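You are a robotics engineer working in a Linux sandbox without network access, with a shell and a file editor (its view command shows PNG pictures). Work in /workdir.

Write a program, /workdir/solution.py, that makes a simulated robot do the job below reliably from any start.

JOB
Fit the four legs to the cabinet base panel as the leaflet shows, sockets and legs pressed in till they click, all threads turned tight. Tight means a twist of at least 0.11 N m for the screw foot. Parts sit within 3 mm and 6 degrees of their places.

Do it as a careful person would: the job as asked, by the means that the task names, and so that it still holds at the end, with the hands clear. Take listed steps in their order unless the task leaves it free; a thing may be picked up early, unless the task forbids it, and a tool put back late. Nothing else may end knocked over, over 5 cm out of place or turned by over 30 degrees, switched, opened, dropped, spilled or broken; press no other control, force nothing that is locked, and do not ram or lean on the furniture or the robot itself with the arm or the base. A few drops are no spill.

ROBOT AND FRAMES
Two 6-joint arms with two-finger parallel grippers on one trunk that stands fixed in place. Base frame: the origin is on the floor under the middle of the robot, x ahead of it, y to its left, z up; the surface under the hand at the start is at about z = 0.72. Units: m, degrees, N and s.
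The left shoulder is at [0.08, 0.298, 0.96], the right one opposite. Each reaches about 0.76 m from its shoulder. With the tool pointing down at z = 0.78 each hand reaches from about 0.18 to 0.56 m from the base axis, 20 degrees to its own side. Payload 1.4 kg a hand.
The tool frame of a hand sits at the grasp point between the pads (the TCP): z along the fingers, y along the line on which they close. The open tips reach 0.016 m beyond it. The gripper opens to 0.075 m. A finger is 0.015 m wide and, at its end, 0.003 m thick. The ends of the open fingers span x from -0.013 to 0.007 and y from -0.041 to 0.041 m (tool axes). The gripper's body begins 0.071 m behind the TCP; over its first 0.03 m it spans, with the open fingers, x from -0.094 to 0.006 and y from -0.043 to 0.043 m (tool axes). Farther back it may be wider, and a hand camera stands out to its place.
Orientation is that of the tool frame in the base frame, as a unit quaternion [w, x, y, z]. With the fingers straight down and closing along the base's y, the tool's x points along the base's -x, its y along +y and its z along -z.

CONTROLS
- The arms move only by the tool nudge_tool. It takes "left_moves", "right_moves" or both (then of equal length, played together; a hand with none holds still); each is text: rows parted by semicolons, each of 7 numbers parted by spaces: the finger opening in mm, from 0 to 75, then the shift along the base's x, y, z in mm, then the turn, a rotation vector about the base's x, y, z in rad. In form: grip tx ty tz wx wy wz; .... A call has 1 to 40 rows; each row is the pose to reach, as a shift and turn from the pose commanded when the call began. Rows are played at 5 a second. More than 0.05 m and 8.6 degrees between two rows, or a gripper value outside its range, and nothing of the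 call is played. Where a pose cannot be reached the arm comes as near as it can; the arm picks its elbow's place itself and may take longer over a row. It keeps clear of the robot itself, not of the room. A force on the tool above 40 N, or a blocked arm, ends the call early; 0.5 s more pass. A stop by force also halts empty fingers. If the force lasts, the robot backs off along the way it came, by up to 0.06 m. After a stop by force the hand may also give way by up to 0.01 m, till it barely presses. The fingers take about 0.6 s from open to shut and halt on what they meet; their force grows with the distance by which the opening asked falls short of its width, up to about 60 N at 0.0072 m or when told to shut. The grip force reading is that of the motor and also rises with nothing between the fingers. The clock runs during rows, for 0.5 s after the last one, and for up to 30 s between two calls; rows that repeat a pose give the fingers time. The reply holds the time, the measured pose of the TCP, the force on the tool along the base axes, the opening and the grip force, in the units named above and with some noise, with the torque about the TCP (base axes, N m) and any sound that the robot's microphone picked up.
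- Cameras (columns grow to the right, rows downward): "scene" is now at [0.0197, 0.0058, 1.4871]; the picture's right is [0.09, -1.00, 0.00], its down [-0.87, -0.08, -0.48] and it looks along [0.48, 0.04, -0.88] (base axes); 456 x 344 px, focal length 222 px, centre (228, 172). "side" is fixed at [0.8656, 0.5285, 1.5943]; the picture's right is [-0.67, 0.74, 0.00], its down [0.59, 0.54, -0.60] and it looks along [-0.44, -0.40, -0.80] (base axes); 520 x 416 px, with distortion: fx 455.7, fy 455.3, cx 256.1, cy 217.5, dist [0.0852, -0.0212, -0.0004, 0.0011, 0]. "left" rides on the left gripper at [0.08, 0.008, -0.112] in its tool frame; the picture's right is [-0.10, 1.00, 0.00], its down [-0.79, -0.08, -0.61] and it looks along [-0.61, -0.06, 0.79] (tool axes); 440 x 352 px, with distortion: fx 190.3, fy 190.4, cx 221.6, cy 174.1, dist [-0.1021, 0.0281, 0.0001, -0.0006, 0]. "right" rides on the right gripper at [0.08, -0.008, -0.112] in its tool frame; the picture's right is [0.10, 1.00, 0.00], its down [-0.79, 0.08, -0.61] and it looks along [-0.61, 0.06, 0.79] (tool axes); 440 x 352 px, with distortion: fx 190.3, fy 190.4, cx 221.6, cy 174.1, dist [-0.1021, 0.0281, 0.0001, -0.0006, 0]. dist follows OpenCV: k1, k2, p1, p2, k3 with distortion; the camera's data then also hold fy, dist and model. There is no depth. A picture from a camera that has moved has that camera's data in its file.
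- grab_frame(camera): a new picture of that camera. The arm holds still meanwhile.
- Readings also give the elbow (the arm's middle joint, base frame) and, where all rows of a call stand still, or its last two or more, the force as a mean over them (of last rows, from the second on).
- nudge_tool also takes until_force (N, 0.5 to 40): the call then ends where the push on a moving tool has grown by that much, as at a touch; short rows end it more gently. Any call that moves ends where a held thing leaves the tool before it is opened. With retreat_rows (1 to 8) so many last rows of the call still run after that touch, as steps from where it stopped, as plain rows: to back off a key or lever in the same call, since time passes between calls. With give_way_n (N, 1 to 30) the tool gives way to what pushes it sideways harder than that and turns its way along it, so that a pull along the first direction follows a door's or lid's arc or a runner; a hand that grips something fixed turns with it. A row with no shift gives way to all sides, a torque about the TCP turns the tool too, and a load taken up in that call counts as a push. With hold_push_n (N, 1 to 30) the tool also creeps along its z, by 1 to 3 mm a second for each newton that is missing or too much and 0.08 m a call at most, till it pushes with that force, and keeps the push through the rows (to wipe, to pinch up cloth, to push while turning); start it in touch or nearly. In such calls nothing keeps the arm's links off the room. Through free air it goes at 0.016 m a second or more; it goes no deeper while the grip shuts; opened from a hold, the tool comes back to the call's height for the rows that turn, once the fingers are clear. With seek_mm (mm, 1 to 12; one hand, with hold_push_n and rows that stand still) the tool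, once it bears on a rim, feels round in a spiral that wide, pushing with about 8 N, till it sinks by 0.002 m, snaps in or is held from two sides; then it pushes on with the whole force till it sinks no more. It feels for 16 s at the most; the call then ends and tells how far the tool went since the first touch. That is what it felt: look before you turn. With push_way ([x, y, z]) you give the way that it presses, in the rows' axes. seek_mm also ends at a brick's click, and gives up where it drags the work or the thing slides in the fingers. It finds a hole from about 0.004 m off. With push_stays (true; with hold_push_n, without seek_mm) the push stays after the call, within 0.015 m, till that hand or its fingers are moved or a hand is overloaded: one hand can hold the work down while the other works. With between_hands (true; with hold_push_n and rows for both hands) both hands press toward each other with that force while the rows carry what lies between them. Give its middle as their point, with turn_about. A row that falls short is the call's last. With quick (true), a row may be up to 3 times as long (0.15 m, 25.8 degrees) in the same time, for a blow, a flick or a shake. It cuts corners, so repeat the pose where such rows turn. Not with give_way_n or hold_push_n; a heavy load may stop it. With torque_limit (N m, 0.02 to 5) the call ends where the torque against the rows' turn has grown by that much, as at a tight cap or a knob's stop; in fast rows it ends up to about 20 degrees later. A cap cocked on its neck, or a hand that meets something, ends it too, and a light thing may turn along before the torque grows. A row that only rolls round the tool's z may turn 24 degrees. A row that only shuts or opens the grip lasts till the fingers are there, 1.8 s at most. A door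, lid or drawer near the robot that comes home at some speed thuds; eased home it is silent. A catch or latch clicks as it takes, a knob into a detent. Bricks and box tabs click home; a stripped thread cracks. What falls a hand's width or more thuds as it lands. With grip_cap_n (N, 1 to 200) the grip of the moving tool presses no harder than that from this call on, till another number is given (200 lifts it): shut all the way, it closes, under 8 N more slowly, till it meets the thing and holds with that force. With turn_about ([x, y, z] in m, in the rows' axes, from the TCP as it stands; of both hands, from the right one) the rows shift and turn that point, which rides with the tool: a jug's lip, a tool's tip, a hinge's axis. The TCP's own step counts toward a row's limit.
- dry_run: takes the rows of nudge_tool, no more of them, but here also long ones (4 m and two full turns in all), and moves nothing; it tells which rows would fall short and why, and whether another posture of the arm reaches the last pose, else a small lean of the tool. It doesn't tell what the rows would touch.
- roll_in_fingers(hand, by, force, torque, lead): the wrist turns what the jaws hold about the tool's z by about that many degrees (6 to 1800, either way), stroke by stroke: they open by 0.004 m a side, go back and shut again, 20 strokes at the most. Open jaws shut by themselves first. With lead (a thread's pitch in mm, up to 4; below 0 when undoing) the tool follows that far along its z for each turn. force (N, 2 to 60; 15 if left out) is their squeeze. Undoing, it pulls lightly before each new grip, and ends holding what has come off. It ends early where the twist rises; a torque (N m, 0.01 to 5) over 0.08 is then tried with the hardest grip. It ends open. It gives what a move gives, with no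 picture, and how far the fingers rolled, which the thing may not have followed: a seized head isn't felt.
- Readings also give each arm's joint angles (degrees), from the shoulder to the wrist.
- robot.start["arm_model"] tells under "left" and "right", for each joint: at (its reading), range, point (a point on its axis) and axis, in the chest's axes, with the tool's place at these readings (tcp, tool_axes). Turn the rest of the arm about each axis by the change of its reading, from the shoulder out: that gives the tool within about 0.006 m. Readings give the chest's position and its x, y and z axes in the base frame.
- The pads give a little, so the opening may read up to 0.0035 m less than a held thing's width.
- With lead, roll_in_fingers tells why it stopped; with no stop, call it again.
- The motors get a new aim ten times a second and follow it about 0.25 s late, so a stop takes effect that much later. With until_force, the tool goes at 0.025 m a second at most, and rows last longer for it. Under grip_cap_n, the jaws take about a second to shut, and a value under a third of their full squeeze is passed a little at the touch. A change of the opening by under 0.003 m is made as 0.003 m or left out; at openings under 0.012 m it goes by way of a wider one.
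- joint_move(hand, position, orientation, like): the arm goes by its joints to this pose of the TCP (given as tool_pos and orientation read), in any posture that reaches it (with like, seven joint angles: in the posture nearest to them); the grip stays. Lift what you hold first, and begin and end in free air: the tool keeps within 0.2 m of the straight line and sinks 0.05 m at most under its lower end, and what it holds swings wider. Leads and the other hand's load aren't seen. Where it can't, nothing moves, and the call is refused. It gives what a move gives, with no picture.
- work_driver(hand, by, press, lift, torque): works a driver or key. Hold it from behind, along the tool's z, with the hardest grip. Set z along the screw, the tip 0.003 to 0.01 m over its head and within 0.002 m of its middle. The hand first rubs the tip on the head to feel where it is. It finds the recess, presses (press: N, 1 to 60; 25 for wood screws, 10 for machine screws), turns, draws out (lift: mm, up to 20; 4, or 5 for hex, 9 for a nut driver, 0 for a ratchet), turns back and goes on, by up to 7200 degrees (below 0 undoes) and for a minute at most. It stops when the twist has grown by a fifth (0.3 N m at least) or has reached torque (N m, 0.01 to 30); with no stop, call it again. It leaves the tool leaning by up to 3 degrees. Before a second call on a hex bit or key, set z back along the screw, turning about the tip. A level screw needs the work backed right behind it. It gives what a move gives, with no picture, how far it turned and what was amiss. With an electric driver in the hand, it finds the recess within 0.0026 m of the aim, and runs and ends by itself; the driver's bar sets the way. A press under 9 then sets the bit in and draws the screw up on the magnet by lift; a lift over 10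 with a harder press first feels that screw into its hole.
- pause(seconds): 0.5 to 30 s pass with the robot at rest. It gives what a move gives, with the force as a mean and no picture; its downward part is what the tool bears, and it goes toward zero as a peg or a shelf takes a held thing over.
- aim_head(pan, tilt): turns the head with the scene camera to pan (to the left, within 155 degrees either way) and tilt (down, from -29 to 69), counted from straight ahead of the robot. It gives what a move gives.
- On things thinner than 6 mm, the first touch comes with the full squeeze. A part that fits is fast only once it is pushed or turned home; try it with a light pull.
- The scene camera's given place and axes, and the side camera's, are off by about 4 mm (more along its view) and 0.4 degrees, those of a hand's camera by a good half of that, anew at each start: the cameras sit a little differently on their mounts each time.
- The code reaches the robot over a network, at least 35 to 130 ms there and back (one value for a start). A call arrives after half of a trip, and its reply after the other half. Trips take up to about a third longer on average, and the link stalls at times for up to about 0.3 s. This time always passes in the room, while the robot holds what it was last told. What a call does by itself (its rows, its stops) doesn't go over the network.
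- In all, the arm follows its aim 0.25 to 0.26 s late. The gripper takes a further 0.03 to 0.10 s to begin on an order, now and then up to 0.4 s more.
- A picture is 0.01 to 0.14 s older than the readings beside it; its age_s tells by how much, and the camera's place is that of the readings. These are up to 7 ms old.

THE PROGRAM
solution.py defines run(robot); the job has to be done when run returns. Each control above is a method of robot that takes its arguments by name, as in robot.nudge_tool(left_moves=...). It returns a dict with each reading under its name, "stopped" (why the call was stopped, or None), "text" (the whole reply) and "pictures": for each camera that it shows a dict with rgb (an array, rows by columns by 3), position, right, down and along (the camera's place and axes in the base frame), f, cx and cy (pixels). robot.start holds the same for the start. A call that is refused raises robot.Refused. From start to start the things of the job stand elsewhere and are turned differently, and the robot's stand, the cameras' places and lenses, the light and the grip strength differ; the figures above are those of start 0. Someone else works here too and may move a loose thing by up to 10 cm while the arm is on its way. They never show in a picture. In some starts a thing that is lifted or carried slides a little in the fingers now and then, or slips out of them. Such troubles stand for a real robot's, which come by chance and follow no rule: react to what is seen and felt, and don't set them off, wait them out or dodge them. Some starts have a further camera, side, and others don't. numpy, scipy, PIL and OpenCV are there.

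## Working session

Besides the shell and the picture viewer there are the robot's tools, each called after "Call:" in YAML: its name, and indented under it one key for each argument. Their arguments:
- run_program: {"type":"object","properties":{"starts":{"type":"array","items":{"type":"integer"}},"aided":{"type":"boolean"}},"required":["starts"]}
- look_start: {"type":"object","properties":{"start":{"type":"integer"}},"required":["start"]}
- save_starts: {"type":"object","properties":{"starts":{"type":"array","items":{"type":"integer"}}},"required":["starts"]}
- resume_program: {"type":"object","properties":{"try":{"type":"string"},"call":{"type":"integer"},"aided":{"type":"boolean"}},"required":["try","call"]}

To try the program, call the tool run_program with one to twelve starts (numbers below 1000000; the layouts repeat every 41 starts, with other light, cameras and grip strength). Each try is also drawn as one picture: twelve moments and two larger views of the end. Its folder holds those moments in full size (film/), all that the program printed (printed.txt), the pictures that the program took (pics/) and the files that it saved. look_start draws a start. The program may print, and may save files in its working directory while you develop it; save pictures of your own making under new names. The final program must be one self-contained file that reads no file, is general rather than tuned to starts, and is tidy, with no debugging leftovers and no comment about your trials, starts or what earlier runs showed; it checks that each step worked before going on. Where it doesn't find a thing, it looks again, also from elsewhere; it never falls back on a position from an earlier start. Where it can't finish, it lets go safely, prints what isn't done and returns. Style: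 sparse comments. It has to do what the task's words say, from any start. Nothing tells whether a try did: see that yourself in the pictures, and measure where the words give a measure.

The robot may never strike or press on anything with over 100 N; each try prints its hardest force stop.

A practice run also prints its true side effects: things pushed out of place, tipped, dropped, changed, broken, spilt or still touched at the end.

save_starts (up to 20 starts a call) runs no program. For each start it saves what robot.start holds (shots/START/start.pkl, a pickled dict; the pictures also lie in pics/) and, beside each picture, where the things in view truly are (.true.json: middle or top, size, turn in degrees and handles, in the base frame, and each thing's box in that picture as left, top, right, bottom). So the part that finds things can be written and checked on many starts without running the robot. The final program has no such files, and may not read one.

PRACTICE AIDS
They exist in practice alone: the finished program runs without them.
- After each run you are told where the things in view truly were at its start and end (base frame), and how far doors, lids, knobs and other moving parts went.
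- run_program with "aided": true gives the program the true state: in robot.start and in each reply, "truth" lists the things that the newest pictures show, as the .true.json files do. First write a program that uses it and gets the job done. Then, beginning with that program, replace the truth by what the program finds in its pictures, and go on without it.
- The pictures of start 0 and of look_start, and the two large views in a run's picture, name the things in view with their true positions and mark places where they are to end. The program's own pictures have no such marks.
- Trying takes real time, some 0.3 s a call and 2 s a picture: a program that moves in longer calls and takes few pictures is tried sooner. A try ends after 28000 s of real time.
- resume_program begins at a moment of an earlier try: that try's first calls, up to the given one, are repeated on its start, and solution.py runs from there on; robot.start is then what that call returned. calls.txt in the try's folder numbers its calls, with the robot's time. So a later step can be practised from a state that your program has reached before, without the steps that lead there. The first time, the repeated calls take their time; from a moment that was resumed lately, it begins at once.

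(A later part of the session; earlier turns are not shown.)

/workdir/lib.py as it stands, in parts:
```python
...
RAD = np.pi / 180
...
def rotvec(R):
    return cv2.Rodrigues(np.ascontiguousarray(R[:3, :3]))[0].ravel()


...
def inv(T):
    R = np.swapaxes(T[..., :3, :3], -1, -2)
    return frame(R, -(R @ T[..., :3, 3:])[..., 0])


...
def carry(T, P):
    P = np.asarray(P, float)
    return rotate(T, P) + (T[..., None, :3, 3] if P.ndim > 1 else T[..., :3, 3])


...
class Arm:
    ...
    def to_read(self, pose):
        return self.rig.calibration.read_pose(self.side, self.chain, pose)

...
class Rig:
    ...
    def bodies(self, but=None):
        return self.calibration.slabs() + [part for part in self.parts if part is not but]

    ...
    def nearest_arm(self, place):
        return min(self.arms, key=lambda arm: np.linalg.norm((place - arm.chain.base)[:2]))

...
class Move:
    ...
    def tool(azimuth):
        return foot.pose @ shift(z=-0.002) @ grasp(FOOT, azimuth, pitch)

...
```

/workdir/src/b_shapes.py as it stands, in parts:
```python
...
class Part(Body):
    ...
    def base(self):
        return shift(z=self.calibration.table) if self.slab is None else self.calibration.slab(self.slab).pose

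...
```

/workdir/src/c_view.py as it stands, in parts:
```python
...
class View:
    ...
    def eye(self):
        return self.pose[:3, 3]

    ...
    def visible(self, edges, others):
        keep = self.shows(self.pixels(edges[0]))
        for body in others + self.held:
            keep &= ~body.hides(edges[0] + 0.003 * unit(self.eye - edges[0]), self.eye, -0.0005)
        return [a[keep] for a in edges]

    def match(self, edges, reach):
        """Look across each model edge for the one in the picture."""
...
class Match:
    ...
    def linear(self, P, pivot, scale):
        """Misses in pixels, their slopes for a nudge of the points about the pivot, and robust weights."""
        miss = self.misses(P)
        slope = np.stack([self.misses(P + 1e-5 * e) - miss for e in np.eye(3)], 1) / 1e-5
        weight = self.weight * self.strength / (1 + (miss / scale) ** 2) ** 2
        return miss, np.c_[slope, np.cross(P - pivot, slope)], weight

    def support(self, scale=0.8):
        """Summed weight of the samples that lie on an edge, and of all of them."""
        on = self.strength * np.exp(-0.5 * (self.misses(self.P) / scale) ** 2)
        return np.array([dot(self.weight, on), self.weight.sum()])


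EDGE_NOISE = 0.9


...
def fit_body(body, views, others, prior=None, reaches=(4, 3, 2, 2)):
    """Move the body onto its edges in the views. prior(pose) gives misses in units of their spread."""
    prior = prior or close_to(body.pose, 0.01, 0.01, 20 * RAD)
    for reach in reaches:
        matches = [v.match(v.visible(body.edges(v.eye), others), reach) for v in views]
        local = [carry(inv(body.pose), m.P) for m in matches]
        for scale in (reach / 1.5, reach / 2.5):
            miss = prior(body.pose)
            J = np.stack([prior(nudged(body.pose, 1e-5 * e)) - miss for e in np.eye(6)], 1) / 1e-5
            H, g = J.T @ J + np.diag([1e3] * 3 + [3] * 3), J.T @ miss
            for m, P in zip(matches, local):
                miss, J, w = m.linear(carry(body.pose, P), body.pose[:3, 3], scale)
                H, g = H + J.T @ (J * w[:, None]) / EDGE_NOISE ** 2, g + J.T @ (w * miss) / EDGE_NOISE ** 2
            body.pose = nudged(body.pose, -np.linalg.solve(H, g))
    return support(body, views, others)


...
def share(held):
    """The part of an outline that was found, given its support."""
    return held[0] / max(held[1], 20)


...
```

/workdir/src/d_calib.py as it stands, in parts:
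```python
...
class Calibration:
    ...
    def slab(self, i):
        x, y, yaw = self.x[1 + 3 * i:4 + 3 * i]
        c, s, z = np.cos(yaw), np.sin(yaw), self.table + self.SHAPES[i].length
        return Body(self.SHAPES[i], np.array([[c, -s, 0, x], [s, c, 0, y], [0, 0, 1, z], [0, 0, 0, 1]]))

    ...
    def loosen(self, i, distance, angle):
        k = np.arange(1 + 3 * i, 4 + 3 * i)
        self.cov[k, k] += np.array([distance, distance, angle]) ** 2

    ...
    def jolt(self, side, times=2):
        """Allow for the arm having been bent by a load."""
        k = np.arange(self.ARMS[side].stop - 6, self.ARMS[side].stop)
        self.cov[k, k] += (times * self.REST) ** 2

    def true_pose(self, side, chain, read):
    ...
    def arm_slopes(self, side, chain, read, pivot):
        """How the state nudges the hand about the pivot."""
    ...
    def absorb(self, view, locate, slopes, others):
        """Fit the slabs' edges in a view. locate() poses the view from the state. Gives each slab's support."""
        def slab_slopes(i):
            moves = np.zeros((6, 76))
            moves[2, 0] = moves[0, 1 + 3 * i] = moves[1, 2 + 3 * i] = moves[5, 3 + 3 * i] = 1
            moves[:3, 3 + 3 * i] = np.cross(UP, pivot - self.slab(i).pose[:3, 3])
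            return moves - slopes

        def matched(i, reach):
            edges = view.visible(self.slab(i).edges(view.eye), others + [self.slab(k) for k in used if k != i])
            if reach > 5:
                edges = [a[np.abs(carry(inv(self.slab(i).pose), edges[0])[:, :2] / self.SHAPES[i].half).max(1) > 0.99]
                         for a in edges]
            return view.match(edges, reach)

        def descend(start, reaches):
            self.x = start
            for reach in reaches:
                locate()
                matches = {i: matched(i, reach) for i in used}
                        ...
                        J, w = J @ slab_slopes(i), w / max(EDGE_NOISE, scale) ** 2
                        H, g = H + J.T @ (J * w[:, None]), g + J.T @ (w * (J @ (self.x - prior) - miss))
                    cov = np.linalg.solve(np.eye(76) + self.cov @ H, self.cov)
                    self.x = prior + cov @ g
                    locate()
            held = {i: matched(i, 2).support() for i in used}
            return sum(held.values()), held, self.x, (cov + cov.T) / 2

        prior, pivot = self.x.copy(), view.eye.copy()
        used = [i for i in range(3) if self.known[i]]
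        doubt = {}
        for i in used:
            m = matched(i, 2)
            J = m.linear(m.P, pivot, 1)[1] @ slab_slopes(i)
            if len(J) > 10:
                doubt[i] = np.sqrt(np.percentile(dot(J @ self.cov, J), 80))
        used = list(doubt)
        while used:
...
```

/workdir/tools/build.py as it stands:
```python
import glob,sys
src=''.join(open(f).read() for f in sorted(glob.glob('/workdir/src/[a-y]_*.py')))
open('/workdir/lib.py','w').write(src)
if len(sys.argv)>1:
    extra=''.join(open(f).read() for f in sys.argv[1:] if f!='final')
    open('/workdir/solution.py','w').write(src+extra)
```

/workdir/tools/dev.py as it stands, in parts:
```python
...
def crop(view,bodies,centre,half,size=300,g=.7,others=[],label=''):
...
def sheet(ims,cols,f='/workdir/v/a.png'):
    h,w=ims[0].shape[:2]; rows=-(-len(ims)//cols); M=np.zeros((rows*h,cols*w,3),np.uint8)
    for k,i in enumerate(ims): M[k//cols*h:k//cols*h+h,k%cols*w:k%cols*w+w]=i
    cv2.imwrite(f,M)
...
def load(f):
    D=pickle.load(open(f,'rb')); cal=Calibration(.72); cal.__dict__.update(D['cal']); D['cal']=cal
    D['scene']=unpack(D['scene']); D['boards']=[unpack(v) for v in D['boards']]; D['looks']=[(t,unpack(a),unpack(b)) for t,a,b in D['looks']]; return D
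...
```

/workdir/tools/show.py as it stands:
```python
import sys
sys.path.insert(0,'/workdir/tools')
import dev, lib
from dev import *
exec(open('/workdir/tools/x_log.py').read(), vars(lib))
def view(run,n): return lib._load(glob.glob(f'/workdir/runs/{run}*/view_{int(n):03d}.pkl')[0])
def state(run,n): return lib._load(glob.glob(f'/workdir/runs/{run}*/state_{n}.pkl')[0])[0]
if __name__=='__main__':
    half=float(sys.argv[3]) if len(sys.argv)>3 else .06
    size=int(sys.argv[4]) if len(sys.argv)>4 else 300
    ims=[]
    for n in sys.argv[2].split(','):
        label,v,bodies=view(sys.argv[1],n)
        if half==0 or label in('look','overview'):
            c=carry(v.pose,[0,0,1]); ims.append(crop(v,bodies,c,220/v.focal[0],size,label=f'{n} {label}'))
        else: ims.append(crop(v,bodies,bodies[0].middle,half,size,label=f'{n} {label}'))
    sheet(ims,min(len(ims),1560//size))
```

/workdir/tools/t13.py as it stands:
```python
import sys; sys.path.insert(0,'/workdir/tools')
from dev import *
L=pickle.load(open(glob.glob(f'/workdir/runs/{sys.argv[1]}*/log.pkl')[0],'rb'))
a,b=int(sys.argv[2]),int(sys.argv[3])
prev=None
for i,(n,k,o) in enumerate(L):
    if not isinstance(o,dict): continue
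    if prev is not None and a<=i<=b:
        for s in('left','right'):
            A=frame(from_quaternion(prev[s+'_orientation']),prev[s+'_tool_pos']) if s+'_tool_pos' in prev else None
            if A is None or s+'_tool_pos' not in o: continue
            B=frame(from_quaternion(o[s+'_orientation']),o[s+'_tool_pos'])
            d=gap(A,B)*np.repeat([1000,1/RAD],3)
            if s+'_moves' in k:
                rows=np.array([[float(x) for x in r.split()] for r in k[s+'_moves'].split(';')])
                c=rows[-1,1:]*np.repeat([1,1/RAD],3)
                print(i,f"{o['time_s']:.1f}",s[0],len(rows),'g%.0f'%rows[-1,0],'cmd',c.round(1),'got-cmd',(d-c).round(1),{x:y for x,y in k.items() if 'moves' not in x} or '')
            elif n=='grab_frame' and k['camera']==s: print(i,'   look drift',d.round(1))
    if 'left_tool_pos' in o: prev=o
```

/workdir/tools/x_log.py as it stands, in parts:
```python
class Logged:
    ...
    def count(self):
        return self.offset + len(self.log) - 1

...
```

```bash
cd /workdir && cut -c1-210 runs/015_start0/dev.txt | sed -n 151,300p; cat runs/015_start0/printed.txt
```

```text
422 710s   ! {'torque_limit': 0.1} stopped in row 3 (right hand): the torque grew by the amount asked; the commanded pose is now the measured one None [3.1, 2.5, 1.4]
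422 710s   twist 998 + 0.3 True M [0.03 0.08 0.01] F [3.1 2.5 1.4] w 46.2 panel [552.6  47.5  90.5] [(0.825, 161.0, 0)]
424 712s -- state 424 real 798
424 712s PLAN left foot[0.563, 0.399, 0.744]/0 -> 2 foot[0.614, 0.178, 0.834]/0 cost 1.53 pitch 30 tool tilts [30, 30] cpu 2.0
428 725s   confirm 0.90/66 [-1.   0.5 -0.   0.3  0.4 -0. ] TRUE[-3.1  0.1  0.1] tilt 0 est 0.8
433 729s   confirm 0.89/61 [-0.5  0.2  0.  -0.3 -0.2  0. ] TRUE[-2.3  0.1  0.1] tilt 0 est 0.4
439 734s   in hand 0.72/60 [ 0.5 -0.1  0.8  0.1  0.1  0.2] w 46.5 0:0.95/72 1:0.96/110 2:0.67/56 TRUE[-2.7  1.   0.2] tilt 1 est 0.6
441 737s   in hand 0.67/60 [ 0.  -0.  -0.2  0.1  0.2  0. ] w 46.5 0:0.99/65 TRUE[-0.8  0.8  0. ] tilt 0 est 0.6
443 738s   in hand 0.67/60 [ 0.1 -0.  -0.2  0.   0.   0. ] w 46.5 0:0.98/64 1:0.64/14 TRUE[-1.5  0.1  1. ] tilt 1 est 0.0
448 744s   push 4  [ 0.7 -0.2 14.2] -> [-0.3 -0.6 -1.2 -0.1 -0.2 -0.1] F [-5.2  0.3  3.5]
451 748s -- state 451 real 839
451 748s STROKE left [ 55. 395. 135.]
461 763s   twist 0 + 134.9 False M [-0.09  0.12  0.04] F [-0.2 -0.9 -5.7] w 46.9 panel [552.6  47.9  90.3] [(0.833, -114.0, 0)]
470 778s   twist 135 + 135.0 False M [-0.1   0.04  0.05] F [ 2.2 -0.1 -7.8] w 45.5 panel [552.5  48.2  90.3] [(0.833, 116.0, 0)]
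479 795s   twist 270 + 133.6 False M [0.07 0.23 0.11] F [-1.6 -0.3  1.2] w 45.8 panel [550.8  50.8  90.4] [(0.831, 24.0, 0)]
488 811s   twist 403 + 134.4 False M [-0.08  0.1   0.02] F [-2.8 -0.6 -0.9] w 47.3 panel [549.5  52.5  90.9] [(0.83, -111.0, 0)]
495 825s   twist 538 + 134.7 False M [-0.09  0.16  0.05] F [-2.  -0.8  0.1] w 45.5 panel [549.9  53.   91.1] [(0.829, 115.0, 0)]
501 838s   twist 673 + 134.6 False M [0.17 0.04 0.06] F [7.6 1.5 1.1] w 47.3 panel [550.7  53.2  91.2] [(0.828, -19.0, 0)]
506 851s   twist 807 + 134.8 False M [-0.21  0.04  0.03] F [-12.2  -2.2  -3.5] w 45.5 panel [550.5  53.6  91.5] [(0.827, -154.0, 0)]
513 868s   twist 942 + 135.0 False M [0.07 0.14 0.05] F [ 4.7  1.9 -0.1] w 46.9 panel [550.9  53.9  91.3] [(0.826, 71.0, 0)]
520 883s   ! {'torque_limit': 0.2} stopped in row 15 (left hand): the torque grew by the amount asked; the commanded pose is now the measured one None [-1.5, 0.2, -0.1]
520 883s   twist 1077 + 52.6 True M [ 0.05 -0.1  -0.02] F [-1.5  0.2 -0.1] w 45.8 panel [551.1  54.2  91. ] [(0.825, 21.0, 0)]
521 884s   ! {'torque_limit': 0.1} stopped in row 3 (left hand): the torque grew by the amount asked; the commanded pose is now the measured one None [0.7, -0.3, -0.6]
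521 884s   twist 1077 + 0.3 True M [ 0.12 -0.02  0.14] F [ 0.7 -0.3 -0.6] w 45.8 panel [551.1  54.2  91. ] [(0.825, 21.0, 0)]
523 886s -- state 523 real 992
523 886s PLAN right foot[0.515, -0.284, 0.744]/0 -> 1 foot[0.491, -0.077, 0.834]/0 cost 0.70 pitch 15 tool tilts [15, 15] cpu 1.4
528 901s   confirm 0.92/73 [-0.3 -1.3  0.1  0.3 -0.3 -0.1] TRUE[-1.5  0.7 -0.1] tilt 0 est 0.3
535 908s   confirm 0.90/65 [-0.1  0.   0.1  0.3 -0.  -0.2] TRUE[-1.4  0.6 -0.2] tilt 0 est 0.4
539 911s   in hand 0.78/56 [ 0.  -0.2  0.1  0.1  0.9  0.1] w 45.8 0:0.74/15 2:0.95/72 TRUE[-1.9  0.  -0.6] tilt 0 est 0.6
541 914s   in hand 0.77/56 [-0.  -0.1  0.4  0.  -1.4  0.2] w 45.8 0:1.00/125 1:0.99/150 2:0.86/86 TRUE[ 0.4  0.5 -0.4] tilt 1 est 1.4
543 915s   in hand 0.66/55 [ 0.1 -0.1 -0.7  0.   1.8 -0.2] w 45.8 0:0.99/129 1:0.99/151 2:0.85/85 TRUE[ 1.2  0.2 -0.5] tilt 0 est 1.6
548 921s   push 4  [ 1.3 -0.1 15.9] -> [-0.9 -0.5  0.8 -0.1  0.3  0.3] F [0.8 0.8 5.5]
551 924s -- state 551 real 1030
551 924s STROKE right [  5. 290. 150.]
553 927s   look 0:0.72/108 2:0.46/64
557 931s   look 0:1.00/72 2:0.54/67
564 942s   twist 0 + 149.8 False M [ 0.05 -0.39  0.11] F [3.4 3.4 0.1] w 45.8 panel [553.5  55.4  90.9] [(0.833, -18.0, 0)]
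572 956s   twist 150 + 150.0 False M [0.06 0.06 0.01] F [-9.3 -3.8  0.6] w 45.8 panel [552.3  54.8  91.1] [(0.832, -167.0, 0)]
581 972s   twist 300 + 149.7 False M [-0.11  0.03  0.09] F [5.8 2.6 1.8] w 45.8 panel [552.1  55.   91.2] [(0.831, 44.0, 0)]
590 987s   twist 449 + 149.6 False M [ 0.13 -0.39  0.06] F [-3.4 -1.5  0.7] w 45.5 panel [552.3  55.1  91.1] [(0.829, -106.0, 0)]
597 1001s   twist 599 + 150.1 False M [ 0.03 -0.02  0.05] F [-7.2 -4.   0.4] w 45.5 panel [552.1  55.3  91.2] [(0.828, 104.0, 0)]
608 1018s   twist 749 + 150.2 False M [ 0.22 -0.29  0.01] F [-7.1 -3.7  0.4] w 45.5 panel [552.1  55.2  91.2] [(0.827, -46.0, 0)]
618 1038s   twist 899 + 150.1 False M [-0.08 -0.03  0.03] F [5.2 1.9 0.7] w 45.5 panel [552.1  55.4  91.2] [(0.826, 164.0, 0)]
628 1055s   ! {'torque_limit': 0.2} stopped in row 11 (right hand): the torque grew by the amount asked; the commanded pose is now the measured on None [3.1, 0.7, 1.2]
628 1055s   twist 1050 + 33.5 True M [ 0.    0.03 -0.09] F [3.1 0.7 1.2] w 45.5 panel [552.2  55.3  91.2] [(0.825, 132.0, 0)]
629 1056s   ! {'torque_limit': 0.1} stopped in row 4 (right hand): the torque grew by the amount asked; the commanded pose is now the measured one None [-3.3, -2.5, -0.6]
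629 1056s   twist 1050 + 0.4 True M [-0.01  0.07  0.  ] F [-3.3 -2.5 -0.6] w 45.5 panel [552.2  55.3  91.2] [(0.825, 132.0, 0)]
631 1058s -- state 631 real 1178
631 1058s PLAN left foot[0.484, 0.399, 0.744]/0 -> 3 foot[0.488, 0.184, 0.834]/0 cost 0.56 pitch -5 tool tilts [5, 5] cpu 0.5
635 1069s   confirm 0.86/74 [-0.4  0.2 -0.2  0.2  0.   0. ] TRUE[-1.   1.2  0.4] tilt 0 est 0.2
642 1075s   confirm 0.85/73 [ 0.2 -0.3 -0.2  0.4  0.1  0.1] TRUE[-1.1  1.3  0.5] tilt 0 est 0.6
646 1079s   in hand 0.78/53 [-0.8  0.   0.4  0.   0.7 -0.2] w 45.8 1:0.98/76 TRUE[-0.   1.5  0.4] tilt 0 est 1.3
649 1085s   look 0:0.98/74 1:0.58/12
649 1085s   in hand 0.71/53 [-0.4 -0.1  0.9  0.1 -0.6 -0.2] w 45.8 0:0.98/74 1:0.58/12 TRUE[ 2.  -0.4  1.5] tilt 1 est 0.8
651 1086s   in hand 0.84/54 [-0.3 -0.1  0.6  0.  -0.5 -0.3] w 45.8 0:0.98/69 1:0.88/18 TRUE[ 1.4 -0.6  2.2] tilt 1 est 0.7
656 1092s   push 4  [-0.2  0.5 13.9] -> [-1.4  0.5 -2.8  0.  -0.   0.2] F [-1.9  1.6  4.3]
659 1095s -- state 659 real 1215
659 1095s STROKE left [  0. 215. 150.]
674 1114s   twist 0 + 150.0 False M [0.12 0.18 0.05] F [-2.2  0.7 -0.4] w 46.5 panel [552.   53.6  91. ] [(0.833, 11.0, 0)]
681 1128s   twist 150 + 150.2 False M [0.01 0.1  0.02] F [ 5.5 -2.3  2. ] w 46.5 panel [552.8  54.2  91.2] [(0.832, -139.0, 0)]
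690 1144s   twist 300 + 149.9 False M [-0.05  0.05  0.04] F [ 3.  -2.3  3.4] w 46.5 panel [553.1  54.5  91.3] [(0.831, 71.0, 0)]
700 1160s   twist 450 + 150.1 False M [0.02 0.1  0.06] F [ 0.5 -1.3  1.9] w 46.5 panel [553.3  54.5  91.2] [(0.83, -80.0, 0)]
709 1175s   twist 600 + 150.3 False M [-0.11  0.08  0.09] F [ 6.1 -2.1  1.5] w 46.5 panel [553.2  54.6  91.2] [(0.828, 130.0, 0)]
720 1192s   twist 750 + 150.0 False M [-0.05 -0.05  0.14] F [-6.5  2.1  0.6] w 46.5 panel [553.3  54.7  91.3] [(0.827, -20.0, 0)]
731 1215s   twist 900 + 150.2 False M [0.01 0.21 0.03] F [ 2.9 -3.1  3.9] w 46.5 panel [553.2  54.8  91.2] [(0.826, -170.0, 0)]
737 1230s   ! {'torque_limit': 0.2} stopped in row 19 (left hand): the torque grew by the amount asked; the commanded pose is now the measured one None [-3.8, 0.8, -0.2]
737 1230s   twist 1051 + 66.5 True M [-0.04  0.04 -0.06] F [-3.8  0.8 -0.2] w 46.5 panel [553.4  54.9  91.3] [(0.825, 124.0, 0)]
738 1231s   ! {'torque_limit': 0.1} stopped in row 3 (left hand): the torque grew by the amount asked; the commanded pose is now the measured one None [2.0, -0.5, -0.1]
738 1231s   twist 1051 + 0.4 True M [-0.02  0.01  0.06] F [ 2.  -0.5 -0.1] w 46.5 panel [553.4  54.9  91.3] [(0.825, 124.0, 0)]
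741 1238s END real 1365
Setback: the foot did not go in
Setback: the panel is not where it was
All sockets and legs have clicked and all feet are tight.
```

```bash
cd /workdir && python3 - <<'EOF'
import re
def sub(f,a,b):
    s=open(f).read(); assert s.count(a)==1,(f,a,s.count(a)); open(f,'w').write(s.replace(a,b))

# swell
sub('src/c_view.py','''    def support(self, scale=0.8):''','''    def unswollen(self, P, pivot, scale):
        """The same, allowing for an outline that shows a little wider or narrower all round."""
        miss, J, w = self.linear(P, pivot, scale)
        part = (1 - (1 + w.sum() * (SWELL / EDGE_NOISE) ** 2) ** -0.5) * w / (w.sum() + 1e-9)
        return miss - part @ miss, J - part @ J, w

    def support(self, scale=0.8):''')
sub('src/c_view.py','EDGE_NOISE = 0.9\n','EDGE_NOISE, SWELL = 0.9, 0.3\n')
sub('src/c_view.py','miss, J, w = m.linear(carry(body.pose, P), body.pose[:3, 3], scale)','miss, J, w = m.unswollen(carry(body.pose, P), body.pose[:3, 3], scale)')

# riders
sub('src/d_calib.py','''        def matched(i, reach):
            edges = view.visible(self.slab(i).edges(view.eye), others + [self.slab(k) for k in used if k != i])
            if reach > 5:
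                edges = [a[np.abs(carry(inv(self.slab(i).pose), edges[0])[:, :2] / self.SHAPES[i].half).max(1) > 0.99]
                         for a in edges]
            return view.match(edges, reach)
''','''        def matched(i, reach):
            pose = self.slab(i).pose
            edges = view.visible(self.slab(i).edges(view.eye), others + [self.slab(k) for k in used if k != i])
            if reach > 5:
                edges = [a[np.abs(carry(inv(pose), edges[0])[:, :2] / self.SHAPES[i].half).max(1) > 0.99] for a in edges]
            elif i == 0:
                moved = pose @ inv(panel.pose)
                more = [(carry(moved, P), tangent, outward, style, 0.4 * weight) for P, tangent, outward, style, weight in riders]
                edges = [np.concatenate(column) for column in zip(edges, *more)]
            return view.match(edges, reach)
''')
sub('src/d_calib.py','''        prior, pivot = self.x.copy(), view.eye.copy()
''','''        prior, pivot, panel = self.x.copy(), view.eye.copy(), self.slab(0)
        riders = [view.visible(part.edges(view.eye), [panel] + [other for other in others if other is not part])
                  for part in others if part.seat is not None]
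''')
sub('src/d_calib.py','''"""Fit the slabs' edges in a view. locate() poses the view from the state. Gives each slab's support."""''',
'''"""Fit the slabs, with the parts seated on the panel, in a view that locate() poses. Gives each slab's support."""''')
EOF
python3 tools/build.py; cat > tools/t15.py <<'EOF'
# replay the looks of a run's screwing with the present calibration code
import sys; sys.path.insert(0,'/workdir/tools')
from show import *
run=sys.argv[1]
ims=[]
for n in sys.argv[3].split(','):
    rig=state(run,sys.argv[2]); label,v,bodies=view(run,n)
    cal=rig.calibration
    arm=min(rig.arms,key=lambda a: abs(a.chain.base[1]-v.eye[1]))
    panel=bodies[0].pose; cal.x[1:4]=[panel[0,3],panel[1,3],np.arctan2(panel[1,0],panel[0,0])]
    read=arm.to_read(v.tool)
    def locate():
        v.tool=cal.true_pose(arm.side,arm.chain,read); v.pose=v.tool@arm.mount
    cal.loosen(0,.0015,.7*RAD); cal.jolt(arm.side); locate()
    foot=[p for p in rig.parts if p.seat is not None and not p.fast][0]
    before=carry(inv(v.tool),foot.pose[:3,3]); t0=time.time()
    s=cal.absorb(v,locate,cal.arm_slopes(arm.side,arm.chain,read,v.eye),rig.parts)
    print(n,{i:(round(share(h),2),round(h[1])) for i,h in s.items()},(carry(inv(v.tool),foot.pose[:3,3])-before)*1000,round(time.time()-t0,2))
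    ims.append(crop(v,[cal.slab(0)]+[p for p in rig.parts if p.seat is not None],carry(v.pose,[0,0,1]),220/v.focal[0],500,label=n,others=[]))
sheet(ims,3)
EOF
ls runs/015_start0/view_3[3-9]* | xargs -n1 basename | tr '\n' ' '; python3 tools/t15.py 015 331 336,344,351,369,376,383 2>&1 | tail
```

```text
view_333.pkl view_336.pkl view_344.pkl view_351.pkl view_364.pkl view_367.pkl view_369.pkl view_374.pkl view_381.pkl view_390.pkl view_399.pkl 351 {0: (np.float64(0.4), 288), 1: (np.float64(0.49), 58)} [-0.03  1.25 -0.34] 0.7
369 {0: (np.float64(0.81), 299), 1: (np.float64(0.84), 62)} [ 0.32 -0.27 -1.22] 0.1
Traceback (most recent call last):
  File "/workdir/tools/t15.py", line 7, in <module>
    rig=state(run,sys.argv[2]); label,v,bodies=view(run,n)
                                               ~~~~^^^^^^^
  File "/workdir/tools/show.py", line 6, in view
    def view(run,n): return lib._load(glob.glob(f'/workdir/runs/{run}*/view_{int(n):03d}.pkl')[0])
                                      ~~~~~~~~~~~~~~~~~~~~~~~~~~~~~~~~~~~~~~~~~~~~~~~~~~~~~~~~^^^
IndexError: list index out of range
```

```bash
cd /workdir && python3 tools/t15.py 015 331 336,344,351,369,374,381 2>&1 | tail
```

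```text
336 {0: (np.float64(0.83), 271), 1: (np.float64(0.64), 63)} [-0.34  0.38 -0.56] 0.11
344 {0: (np.float64(0.43), 280), 1: (np.float64(0.32), 57)} [-1.07 -0.11  0.59] 1.06
351 {0: (np.float64(0.4), 288), 1: (np.float64(0.49), 58)} [-0.03  1.25 -0.34] 0.66
369 {0: (np.float64(0.81), 299), 1: (np.float64(0.84), 62)} [ 0.32 -0.27 -1.22] 0.1
374 {0: (np.float64(0.72), 248), 1: (np.float64(0.82), 66)} [ 1.42 -2.68  0.97] 0.1
381 {0: (np.float64(0.81), 300), 1: (np.float64(0.86), 91)} [-0.08 -0.07 -0.4 ] 0.1
```

View /workdir/v/a.png

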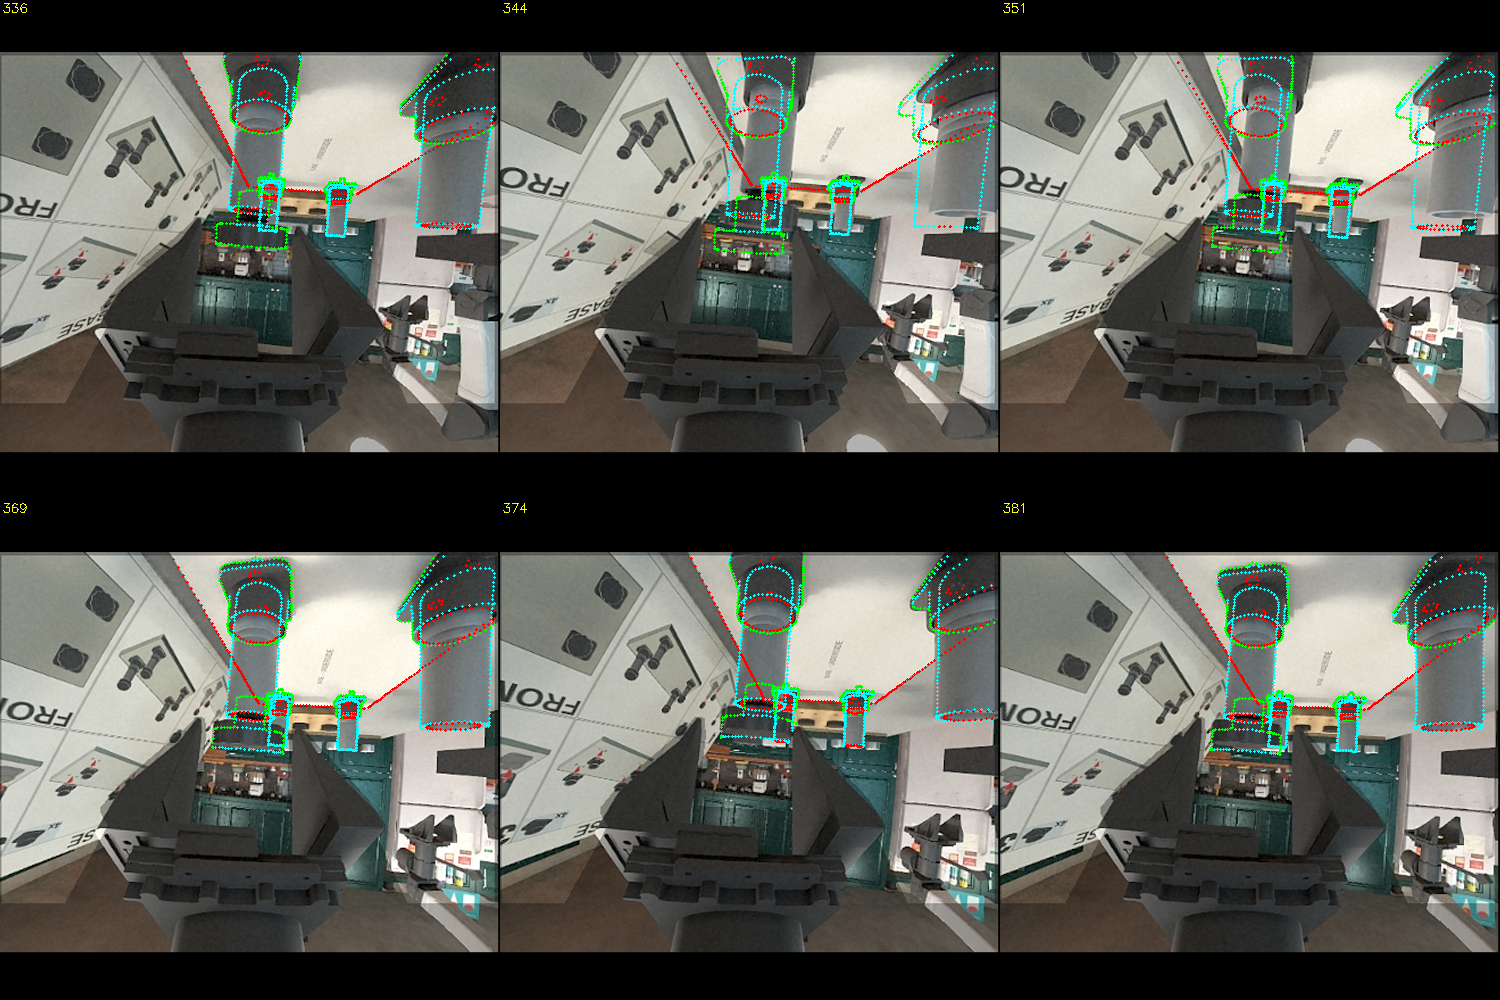

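```bash
cd /workdir && python3 - <<'EOF'
def sub(f,a,b):
    s=open(f).read(); assert s.count(a)==1,(f,a,s.count(a)); open(f,'w').write(s.replace(a,b))
sub('src/d_calib.py','''            elif i == 0:
''','''            if i == 0:
''')
EOF
python3 tools/build.py; cat > tools/t16.py <<'EOF'
# convergence of Arm.look from offsets of the panel
import sys; sys.path.insert(0,'/workdir/tools')
from show import *
run=sys.argv[1]; rng=np.random.default_rng(0)
for st,ns in [a.split(':') for a in sys.argv[2:]]:
  for n in ns.split(','):
    res=[]
    for trial in range(7):
        rig=state(run,st); label,v,bodies=view(run,n)
        cal=rig.calibration
        arm=rig.nearest_arm(v.tool[:3,3])
        panel=bodies[0].pose; cal.x[1:4]=[panel[0,3],panel[1,3],np.arctan2(panel[1,0],panel[0,0])]
        read=arm.to_read(v.tool)
        if trial: 
            a=rng.uniform(0,7); cal.x[1:4]+=[.007*np.cos(a),.007*np.sin(a),rng.normal()*RAD]
        def locate():
            v.tool=cal.true_pose(arm.side,arm.chain,read); v.pose=v.tool@arm.mount
        cal.loosen(0,.0015,.7*RAD); cal.jolt(arm.side); locate()
        foot=[p for p in rig.parts if p.seat is not None and not p.fast][0]
        t0=time.time(); before=cal.x.copy(),cal.cov.copy()
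        for k,doubt in enumerate((.004,.012,None)):
            s=cal.absorb(v,locate,cal.arm_slopes(arm.side,arm.chain,read,v.eye),rig.parts)
            if share(s[0])>(.6 if doubt else .45): break
            if doubt:
                cal.x,cal.cov=before[0].copy(),before[1].copy(); cal.loosen(0,doubt,8*doubt); locate()
        res.append((share(s[0]),carry(inv(v.tool),foot.pose[:3,3])*1000,k,time.time()-t0))
    ref=max(res,key=lambda r:r[0])
    print(n,' | '.join(f'{r[0]:.2f} {np.linalg.norm(r[1]-ref[1]):.1f} k{r[2]}' for r in res),'cpu',round(np.mean([r[3] for r in res]),1))
EOF
ls runs/015_start0/view_[4-7]* | xargs -n1 basename | sed 's/view_//;s/.pkl//' | tr '\n' ' '; echo; python3 tools/t16.py 015 331:336,344,351,369,374,381 2>&1 | tail
```

```text
405 414 428 433 439 441 443 453 455 464 473 482 491 498 504 509 516 528 535 539 541 543 553 557 567 576 584 593 601 612 622 635 642 646 649 651 661 667 677 685 693 704 713 724 735 
336 0.83 0.0 k0 | 0.83 0.1 k0 | 0.80 0.0 k0 | 0.82 0.0 k0 | 0.83 0.1 k0 | 0.83 0.1 k0 | 0.82 0.0 k0 cpu 0.1
344 0.47 9.6 k2 | 0.45 11.8 k2 | 0.50 0.5 k2 | 0.44 12.0 k2 | 0.44 12.6 k2 | 0.40 8.6 k2 | 0.51 0.0 k2 cpu 3.5
351 0.50 9.3 k2 | 0.53 0.8 k2 | 0.40 15.6 k2 | 0.50 1.6 k2 | 0.51 1.8 k2 | 0.44 12.9 k2 | 0.54 0.0 k2 cpu 2.8
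369 0.81 0.1 k0 | 0.82 0.0 k0 | 0.76 0.1 k0 | 0.80 0.0 k0 | 0.81 0.1 k0 | 0.82 0.0 k0 | 0.71 1.0 k0 cpu 0.2
374 0.81 0.1 k0 | 0.74 0.1 k0 | 0.81 0.2 k0 | 0.77 0.2 k0 | 0.79 0.0 k0 | 0.81 0.0 k0 | 0.79 0.0 k0 cpu 0.1
381 0.81 0.1 k0 | 0.81 0.1 k0 | 0.79 0.0 k0 | 0.80 0.0 k0 | 0.77 0.0 k0 | 0.81 0.0 k0 | 0.80 0.1 k0 cpu 0.1
```

```bash
cd /workdir && python3 - <<'EOF'
s=open('tools/t16.py').read()
s=s.replace("run=sys.argv[1];","run=sys.argv[1]; L=pickle.load(open(glob.glob(f'/workdir/runs/{run}*/log.pkl')[0],'rb'));")
s=s.replace("read=arm.to_read(v.tool)","rig.last=[o for _,_,o in L[:int(n)+1] if 'left_tool_pos' in o][-1]; read=arm.read")
open('tools/t16.py','w').write(s)
EOF
python3 tools/t16.py 015 331:336,344,351 451:464,473,482,491 551:567,576 659:677,685 2>&1 | tail -20
```

```text
336 0.83 0.2 k0 | 0.83 0.0 k0 | 0.81 0.2 k0 | 0.82 0.2 k0 | 0.83 0.0 k0 | 0.83 0.0 k0 | 0.82 0.1 k0 cpu 0.1
344 0.47 15.5 k2 | 0.42 12.6 k2 | 0.50 0.5 k2 | 0.43 12.6 k2 | 0.47 12.1 k2 | 0.39 21.1 k2 | 0.51 0.0 k2 cpu 3.5
351 0.46 22.6 k2 | 0.47 17.3 k2 | 0.38 17.9 k2 | 0.49 0.0 k2 | 0.46 15.0 k2 | 0.39 21.3 k2 | 0.47 16.1 k2 cpu 3.7
464 0.70 0.2 k0 | 0.70 0.5 k0 | 0.68 0.2 k0 | 0.69 0.2 k0 | 0.70 0.3 k0 | 0.70 0.4 k0 | 0.70 0.0 k0 cpu 0.1
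473 0.66 0.2 k0 | 0.63 0.4 k0 | 0.65 0.3 k0 | 0.64 0.4 k0 | 0.68 0.0 k0 | 0.61 1.7 k0 | 0.63 0.0 k0 cpu 0.1
482 0.71 0.1 k0 | 0.71 0.4 k0 | 0.63 1.2 k0 | 0.71 0.2 k0 | 0.70 0.2 k0 | 0.68 0.5 k0 | 0.72 0.0 k0 cpu 0.1
491 0.70 0.2 k0 | 0.70 0.5 k0 | 0.71 0.4 k0 | 0.71 0.4 k0 | 0.68 0.1 k0 | 0.71 0.0 k0 | 0.70 0.5 k0 cpu 0.1
567 0.85 0.1 k0 | 0.86 0.1 k0 | 0.82 0.1 k0 | 0.87 0.0 k0 | 0.85 0.0 k0 | 0.85 0.0 k0 | 0.86 0.0 k0 cpu 0.1
576 0.85 0.1 k0 | 0.85 0.1 k0 | 0.83 0.2 k0 | 0.85 0.2 k0 | 0.82 0.2 k0 | 0.86 0.0 k0 | 0.86 0.2 k0 cpu 0.1
677 0.78 0.1 k0 | 0.76 0.1 k0 | 0.78 0.0 k0 | 0.78 0.0 k0 | 0.79 0.0 k0 | 0.77 0.1 k0 | 0.78 0.0 k0 cpu 0.1
685 0.76 0.1 k0 | 0.75 0.2 k0 | 0.74 0.2 k0 | 0.75 0.2 k0 | 0.76 0.2 k0 | 0.74 0.2 k0 | 0.77 0.0 k0 cpu 0.1
```

```bash
cd /workdir && cat > /tmp/t.py <<'EOF'
import sys; sys.path.insert(0,'/workdir/tools')
from show import *
L=pickle.load(open(glob.glob(f'/workdir/runs/015*/log.pkl')[0],'rb'))
for n in (333,336,344,351,360,364,369,374,381,390):
    o=L[n][2]
    print(n,L[n][0],[(t['name'][-6:],t['centre'],t['yaw'],t['tilt']) for t in o.get('truth',[]) if 'panel' in t['name'] or ('foot' in t['name'] and t['centre'][2]>.8)], o.get('right_tool_pos'),o.get('right_contact_force'))
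ims=[]
for n in (336,344,351):
    label,v,b=view('015',n); ims.append(crop(v,[],carry(v.pose,[0.1,-.3,1]),150/v.focal[0],520,label=str(n)))
sheet(ims,3)
EOF
python3 /tmp/t.py
```

```text
333 grab_frame [(' panel', [0.545, 0.047, 0.729], -89.0, 0), ('w foot', [0.609, -0.082, 0.834], 160.0, 0)] None None
336 grab_frame [(' panel', [0.545, 0.047, 0.729], -89.0, 0), ('w foot', [0.609, -0.082, 0.834], 160.0, 0)] None None
344 grab_frame [(' panel', [0.546, 0.048, 0.729], -89.0, 0), ('w foot', [0.611, -0.081, 0.833], 44.0, 0)] None None
351 grab_frame [(' panel', [0.546, 0.047, 0.729], -89.0, 0), ('w foot', [0.611, -0.081, 0.832], -70.0, 0)] None None
360 grab_frame [(' panel', [0.547, 0.046, 0.729], -89.0, 0), ('w foot', [0.611, -0.083, 0.832], 176.0, 0)] None None
364 grab_frame [(' panel', [0.547, 0.046, 0.729], -89.0, 0), ('w foot', [0.611, -0.083, 0.832], 176.0, 0)] None None
369 grab_frame [(' panel', [0.547, 0.046, 0.729], -89.0, 0), ('w foot', [0.611, -0.083, 0.832], 176.0, 0)] None None
374 grab_frame [(' panel', [0.546, 0.046, 0.729], -89.0, 0), ('w foot', [0.611, -0.083, 0.831], 68.0, 0)] None None
381 grab_frame [(' panel', [0.543, 0.044, 0.729], -90.0, 0), ('w foot', [0.604, -0.086, 0.83], -42.0, 0)] None None
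390 grab_frame [(' panel', [0.543, 0.044, 0.729], -90.0, 0), ('w foot', [0.604, -0.086, 0.829], -151.0, 0)] None None
```

View /workdir/v/a.png

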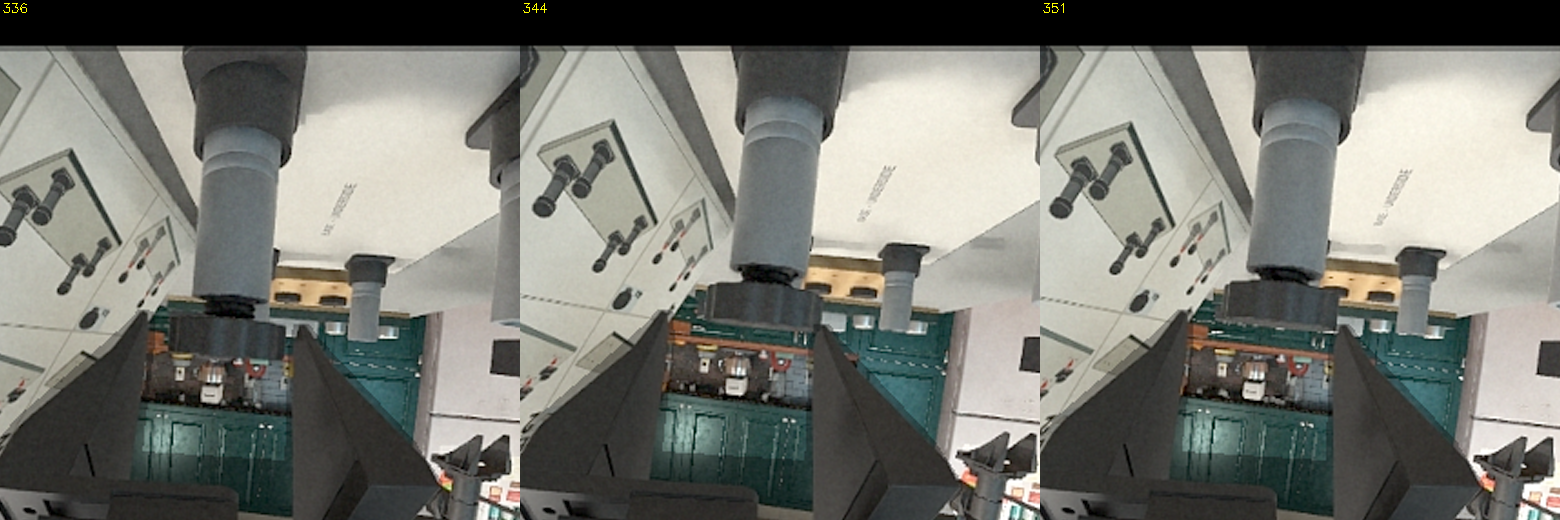

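```bash
cd /workdir && cat > /tmp/t.py <<'EOF'
import sys; sys.path.insert(0,'/workdir/tools')
from show import *
L=pickle.load(open(glob.glob(f'/workdir/runs/015*/log.pkl')[0],'rb'))
for n in list(range(334,352))+[368,373,380]:
    name,k,o=L[n]
    print(n,name,o.get('right_tool_pos'),o.get('right_joint angles'),o.get('right_contact_force'),o.get('right_moment'),o.get('stopped'))
for n in (336,344,351,369,374):
    label,v,b=view('015',n); print(n,v.tool[:3,3]*1000,rotvec(v.tool)/RAD)
EOF
python3 /tmp/t.py; python3 tools/t13.py 015 334 352
```

```text
334 nudge_tool [0.6187, -0.0905, 0.848] [10.3, 70.5, 0.0, 33.6, 51.5, 38.7, -60.9] [-0.2, 0.6, 0.5] [-0.02, 0.05, -0.02] stopped in row 6 (right hand): the force on the tool changed by as much as was asked; the commanded pose now lies on the row's line, as far along as the tool got
335 nudge_tool [0.6181, -0.0906, 0.8471] [10.3, 71.0, 0.0, 32.7, 52.3, 38.7, -60.9] [4.8, 1.3, 1.4] [0.02, -0.04, -0.01] None
336 grab_frame None None None None None
337 nudge_tool [0.6166, -0.0912, 0.8446] [10.3, 70.4, 0.0, 34.4, 51.4, 38.7, -60.9] [4.2, 0.6, -1.2] [0.01, 0.03, 0.0] None
338 nudge_tool [0.6161, -0.091, 0.8457] [10.5, 69.8, 0.0, 35.4, 51.0, 39.2, -60.9] [3.6, 0.6, -1.5] [0.0, 0.01, 0.02] None
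339 nudge_tool [0.6167, -0.0914, 0.8461] [10.4, 69.6, 0.0, 35.7, 50.5, 39.2, -60.3] [0.4, 0.7, -1.2] [0.04, -0.03, 0.02] None
340 nudge_tool [0.6163, -0.0915, 0.8463] [10.4, 70.1, 0.0, 34.6, 51.5, 39.1, -60.4] [-8.3, -0.3, 0.0] [0.11, -0.1, -0.02] None
341 nudge_tool [0.6084, -0.0816, 0.8429] [31.4, 66.2, 0.0, 42.4, 44.7, 137.1, 49.3] [-6.7, -4.2, 1.5] [0.12, 0.13, 0.05] None
342 nudge_tool [0.6093, -0.082, 0.8429] [31.4, 66.1, 0.0, 42.8, 44.1, 137.6, 49.3] [1.9, 1.3, 0.5] [0.04, 0.08, 0.02] None
343 nudge_tool [0.6153, -0.0923, 0.8432] [10.1, 69.6, 0.0, 36.5, 50.0, 38.4, -59.9] [-4.4, 0.2, -0.4] [-0.04, -0.05, -0.08] None
344 grab_frame None None None None None
345 nudge_tool [0.6175, -0.0913, 0.848] [10.3, 69.0, 0.0, 36.7, 49.7, 38.8, -61.2] [0.9, 0.7, -1.5] [0.06, -0.02, 0.0] None
346 nudge_tool [0.6151, -0.0915, 0.8456] [10.4, 69.8, 0.0, 35.3, 51.5, 39.2, -61.2] [11.8, 0.4, -0.8] [0.03, 0.08, -0.02] None
347 nudge_tool [0.6166, -0.0918, 0.8454] [10.4, 69.6, 0.0, 35.9, 50.6, 39.3, -61.0] [2.6, 0.0, -0.2] [0.04, 0.0, 0.04] None
348 nudge_tool [0.6059, -0.0815, 0.8417] [31.5, 64.5, 0.0, 46.1, 42.1, 137.0, 48.4] [-8.2, -5.8, 0.5] [0.03, 0.1, 0.13] None
349 nudge_tool [0.6058, -0.0837, 0.8425] [31.5, 64.4, 0.0, 46.4, 42.1, 137.8, 48.9] [1.3, 1.7, 0.5] [0.05, 0.01, 0.04] None
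350 nudge_tool [0.6136, -0.0924, 0.8415] [10.3, 70.0, 0.0, 35.7, 51.3, 39.2, -60.4] [9.9, 1.5, -1.0] [-0.08, 0.09, -0.01] None
351 grab_frame None None None None None
368 nudge_tool [0.617, -0.0917, 0.8435] [11.8, 67.4, 0.0, 38.7, 48.4, 45.7, -56.2] [-3.8, -1.3, -0.5] [-0.01, 0.02, 0.02] stopped in row 5 (right hand): the force on the tool changed by as much as was asked; the commanded pose now lies on the row's line, as far along as the tool got
373 nudge_tool [0.6176, -0.0922, 0.8455] [11.7, 66.4, 0.0, 40.4, 46.8, 45.7, -55.0] [5.0, 0.4, 1.2] [-0.08, 0.07, -0.1] None
380 nudge_tool [0.6072, -0.0982, 0.842] [11.5, 61.7, 0.0, 50.0, 42.0, 46.6, -54.6] [-11.3, -1.8, 0.4] [-0.04, -0.06, -0.06] None
336 [619.52 -84.74 849.97] [-85.39  99.96  44.71]
344 [617.62 -86.82 846.66] [-84.21 100.59  45.51]
351 [617.05 -86.49 847.53] [-84.97 100.57  44.82]
369 [617.41 -85.71 846.79] [-84.08 106.46  39.4 ]
374 [619.63 -85.63 851.21] [-82.52 106.74  39.45]
334 556.6 r 6 g64 cmd [  4.4  -1.1 -24.7   0.5  -0.4   0.1] got-cmd [ 0.7  0.4  1.3  0.2 -0.5  0.1] {'until_force': 12}
335 557.4 r 1 g64 cmd [-0.8 -0.4 -1.3 -0.2  0.5 -0. ] got-cmd [ 0.2  0.3  0.4  0.1 -0.   0.2] 
337 558.2 r 1 g64 cmd [-1.4 -0.4 -1.  -0.1  0.  -0.3] got-cmd [-0.1 -0.2 -1.5  0.2  0.1  0.1] 
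338 559.0 r 1 g64 cmd [ 0.1  0.2  1.5 -0.2 -0.1 -0.1] got-cmd [-0.6  0.  -0.4 -0.2 -0.1  0.2] 
339 559.7 r 1 g64 cmd [ 0.6 -0.   0.4  0.2  0.1 -0.2] got-cmd [ 0.  -0.4 -0.  -0.1  0.  -0.4] 
340 561.7 r 1 g0 cmd [0. 0. 0. 0. 0. 0.] got-cmd [-0.4 -0.1  0.2  0.   0.3  0.1] {'grip_cap_n': 12}
341 566.4 r 16 g0 cmd [  -6.7    8.1   -2.8   -5.7   -0.9 -115.1] got-cmd [-1.2  1.8 -0.6 -0.8  1.   0.7] {'torque_limit': 0.2}
342 567.4 r 1 g64 cmd [0. 0. 0. 0. 0. 0.] got-cmd [ 0.9 -0.4  0.  -0.2 -0.4 -0.2] 
343 571.2 r 16 g64 cmd [  7.1  -8.9   2.3   5.9   0.2 114.8] got-cmd [-1.1 -1.4 -2.   1.2 -0.2 -0.5] 
345 572.0 r 1 g64 cmd [-0.   0.9  1.9 -0.8 -0.8  0.7] got-cmd [ 2.2  0.1  2.9  0.4 -1.  -0. ] 
346 572.9 r 1 g64 cmd [-2.2 -0.1 -2.9 -0.4  1.   0. ] got-cmd [-0.2 -0.1  0.5 -0.1 -0.   0. ] 
347 574.8 r 1 g0 cmd [0. 0. 0. 0. 0. 0.] got-cmd [ 1.5 -0.3 -0.2  0.  -0.5 -0.2] {'grip_cap_n': 12}
348 578.7 r 16 g0 cmd [  -9.1    6.6   -2.6   -5.8   -1.3 -115. ] got-cmd [-1.6  3.7 -1.1  0.1  1.5  1. ] {'torque_limit': 0.2}
349 579.6 r 1 g64 cmd [0. 0. 0. 0. 0. 0.] got-cmd [-0.1 -2.2  0.8 -0.5 -0.5 -0.7] 
350 583.6 r 17 g64 cmd [  9.7  -7.6   1.7   6.1   0.7 114.8] got-cmd [-1.9 -1.1 -2.7  0.9  0.8 -0.5] 
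352 584.5 r 1 g64 cmd [ 4.6  2.3  3.2  0.1 -1.   1.2] got-cmd [-0.2 -0.6 -1.  -0.3 -0.  -0.1] 
```

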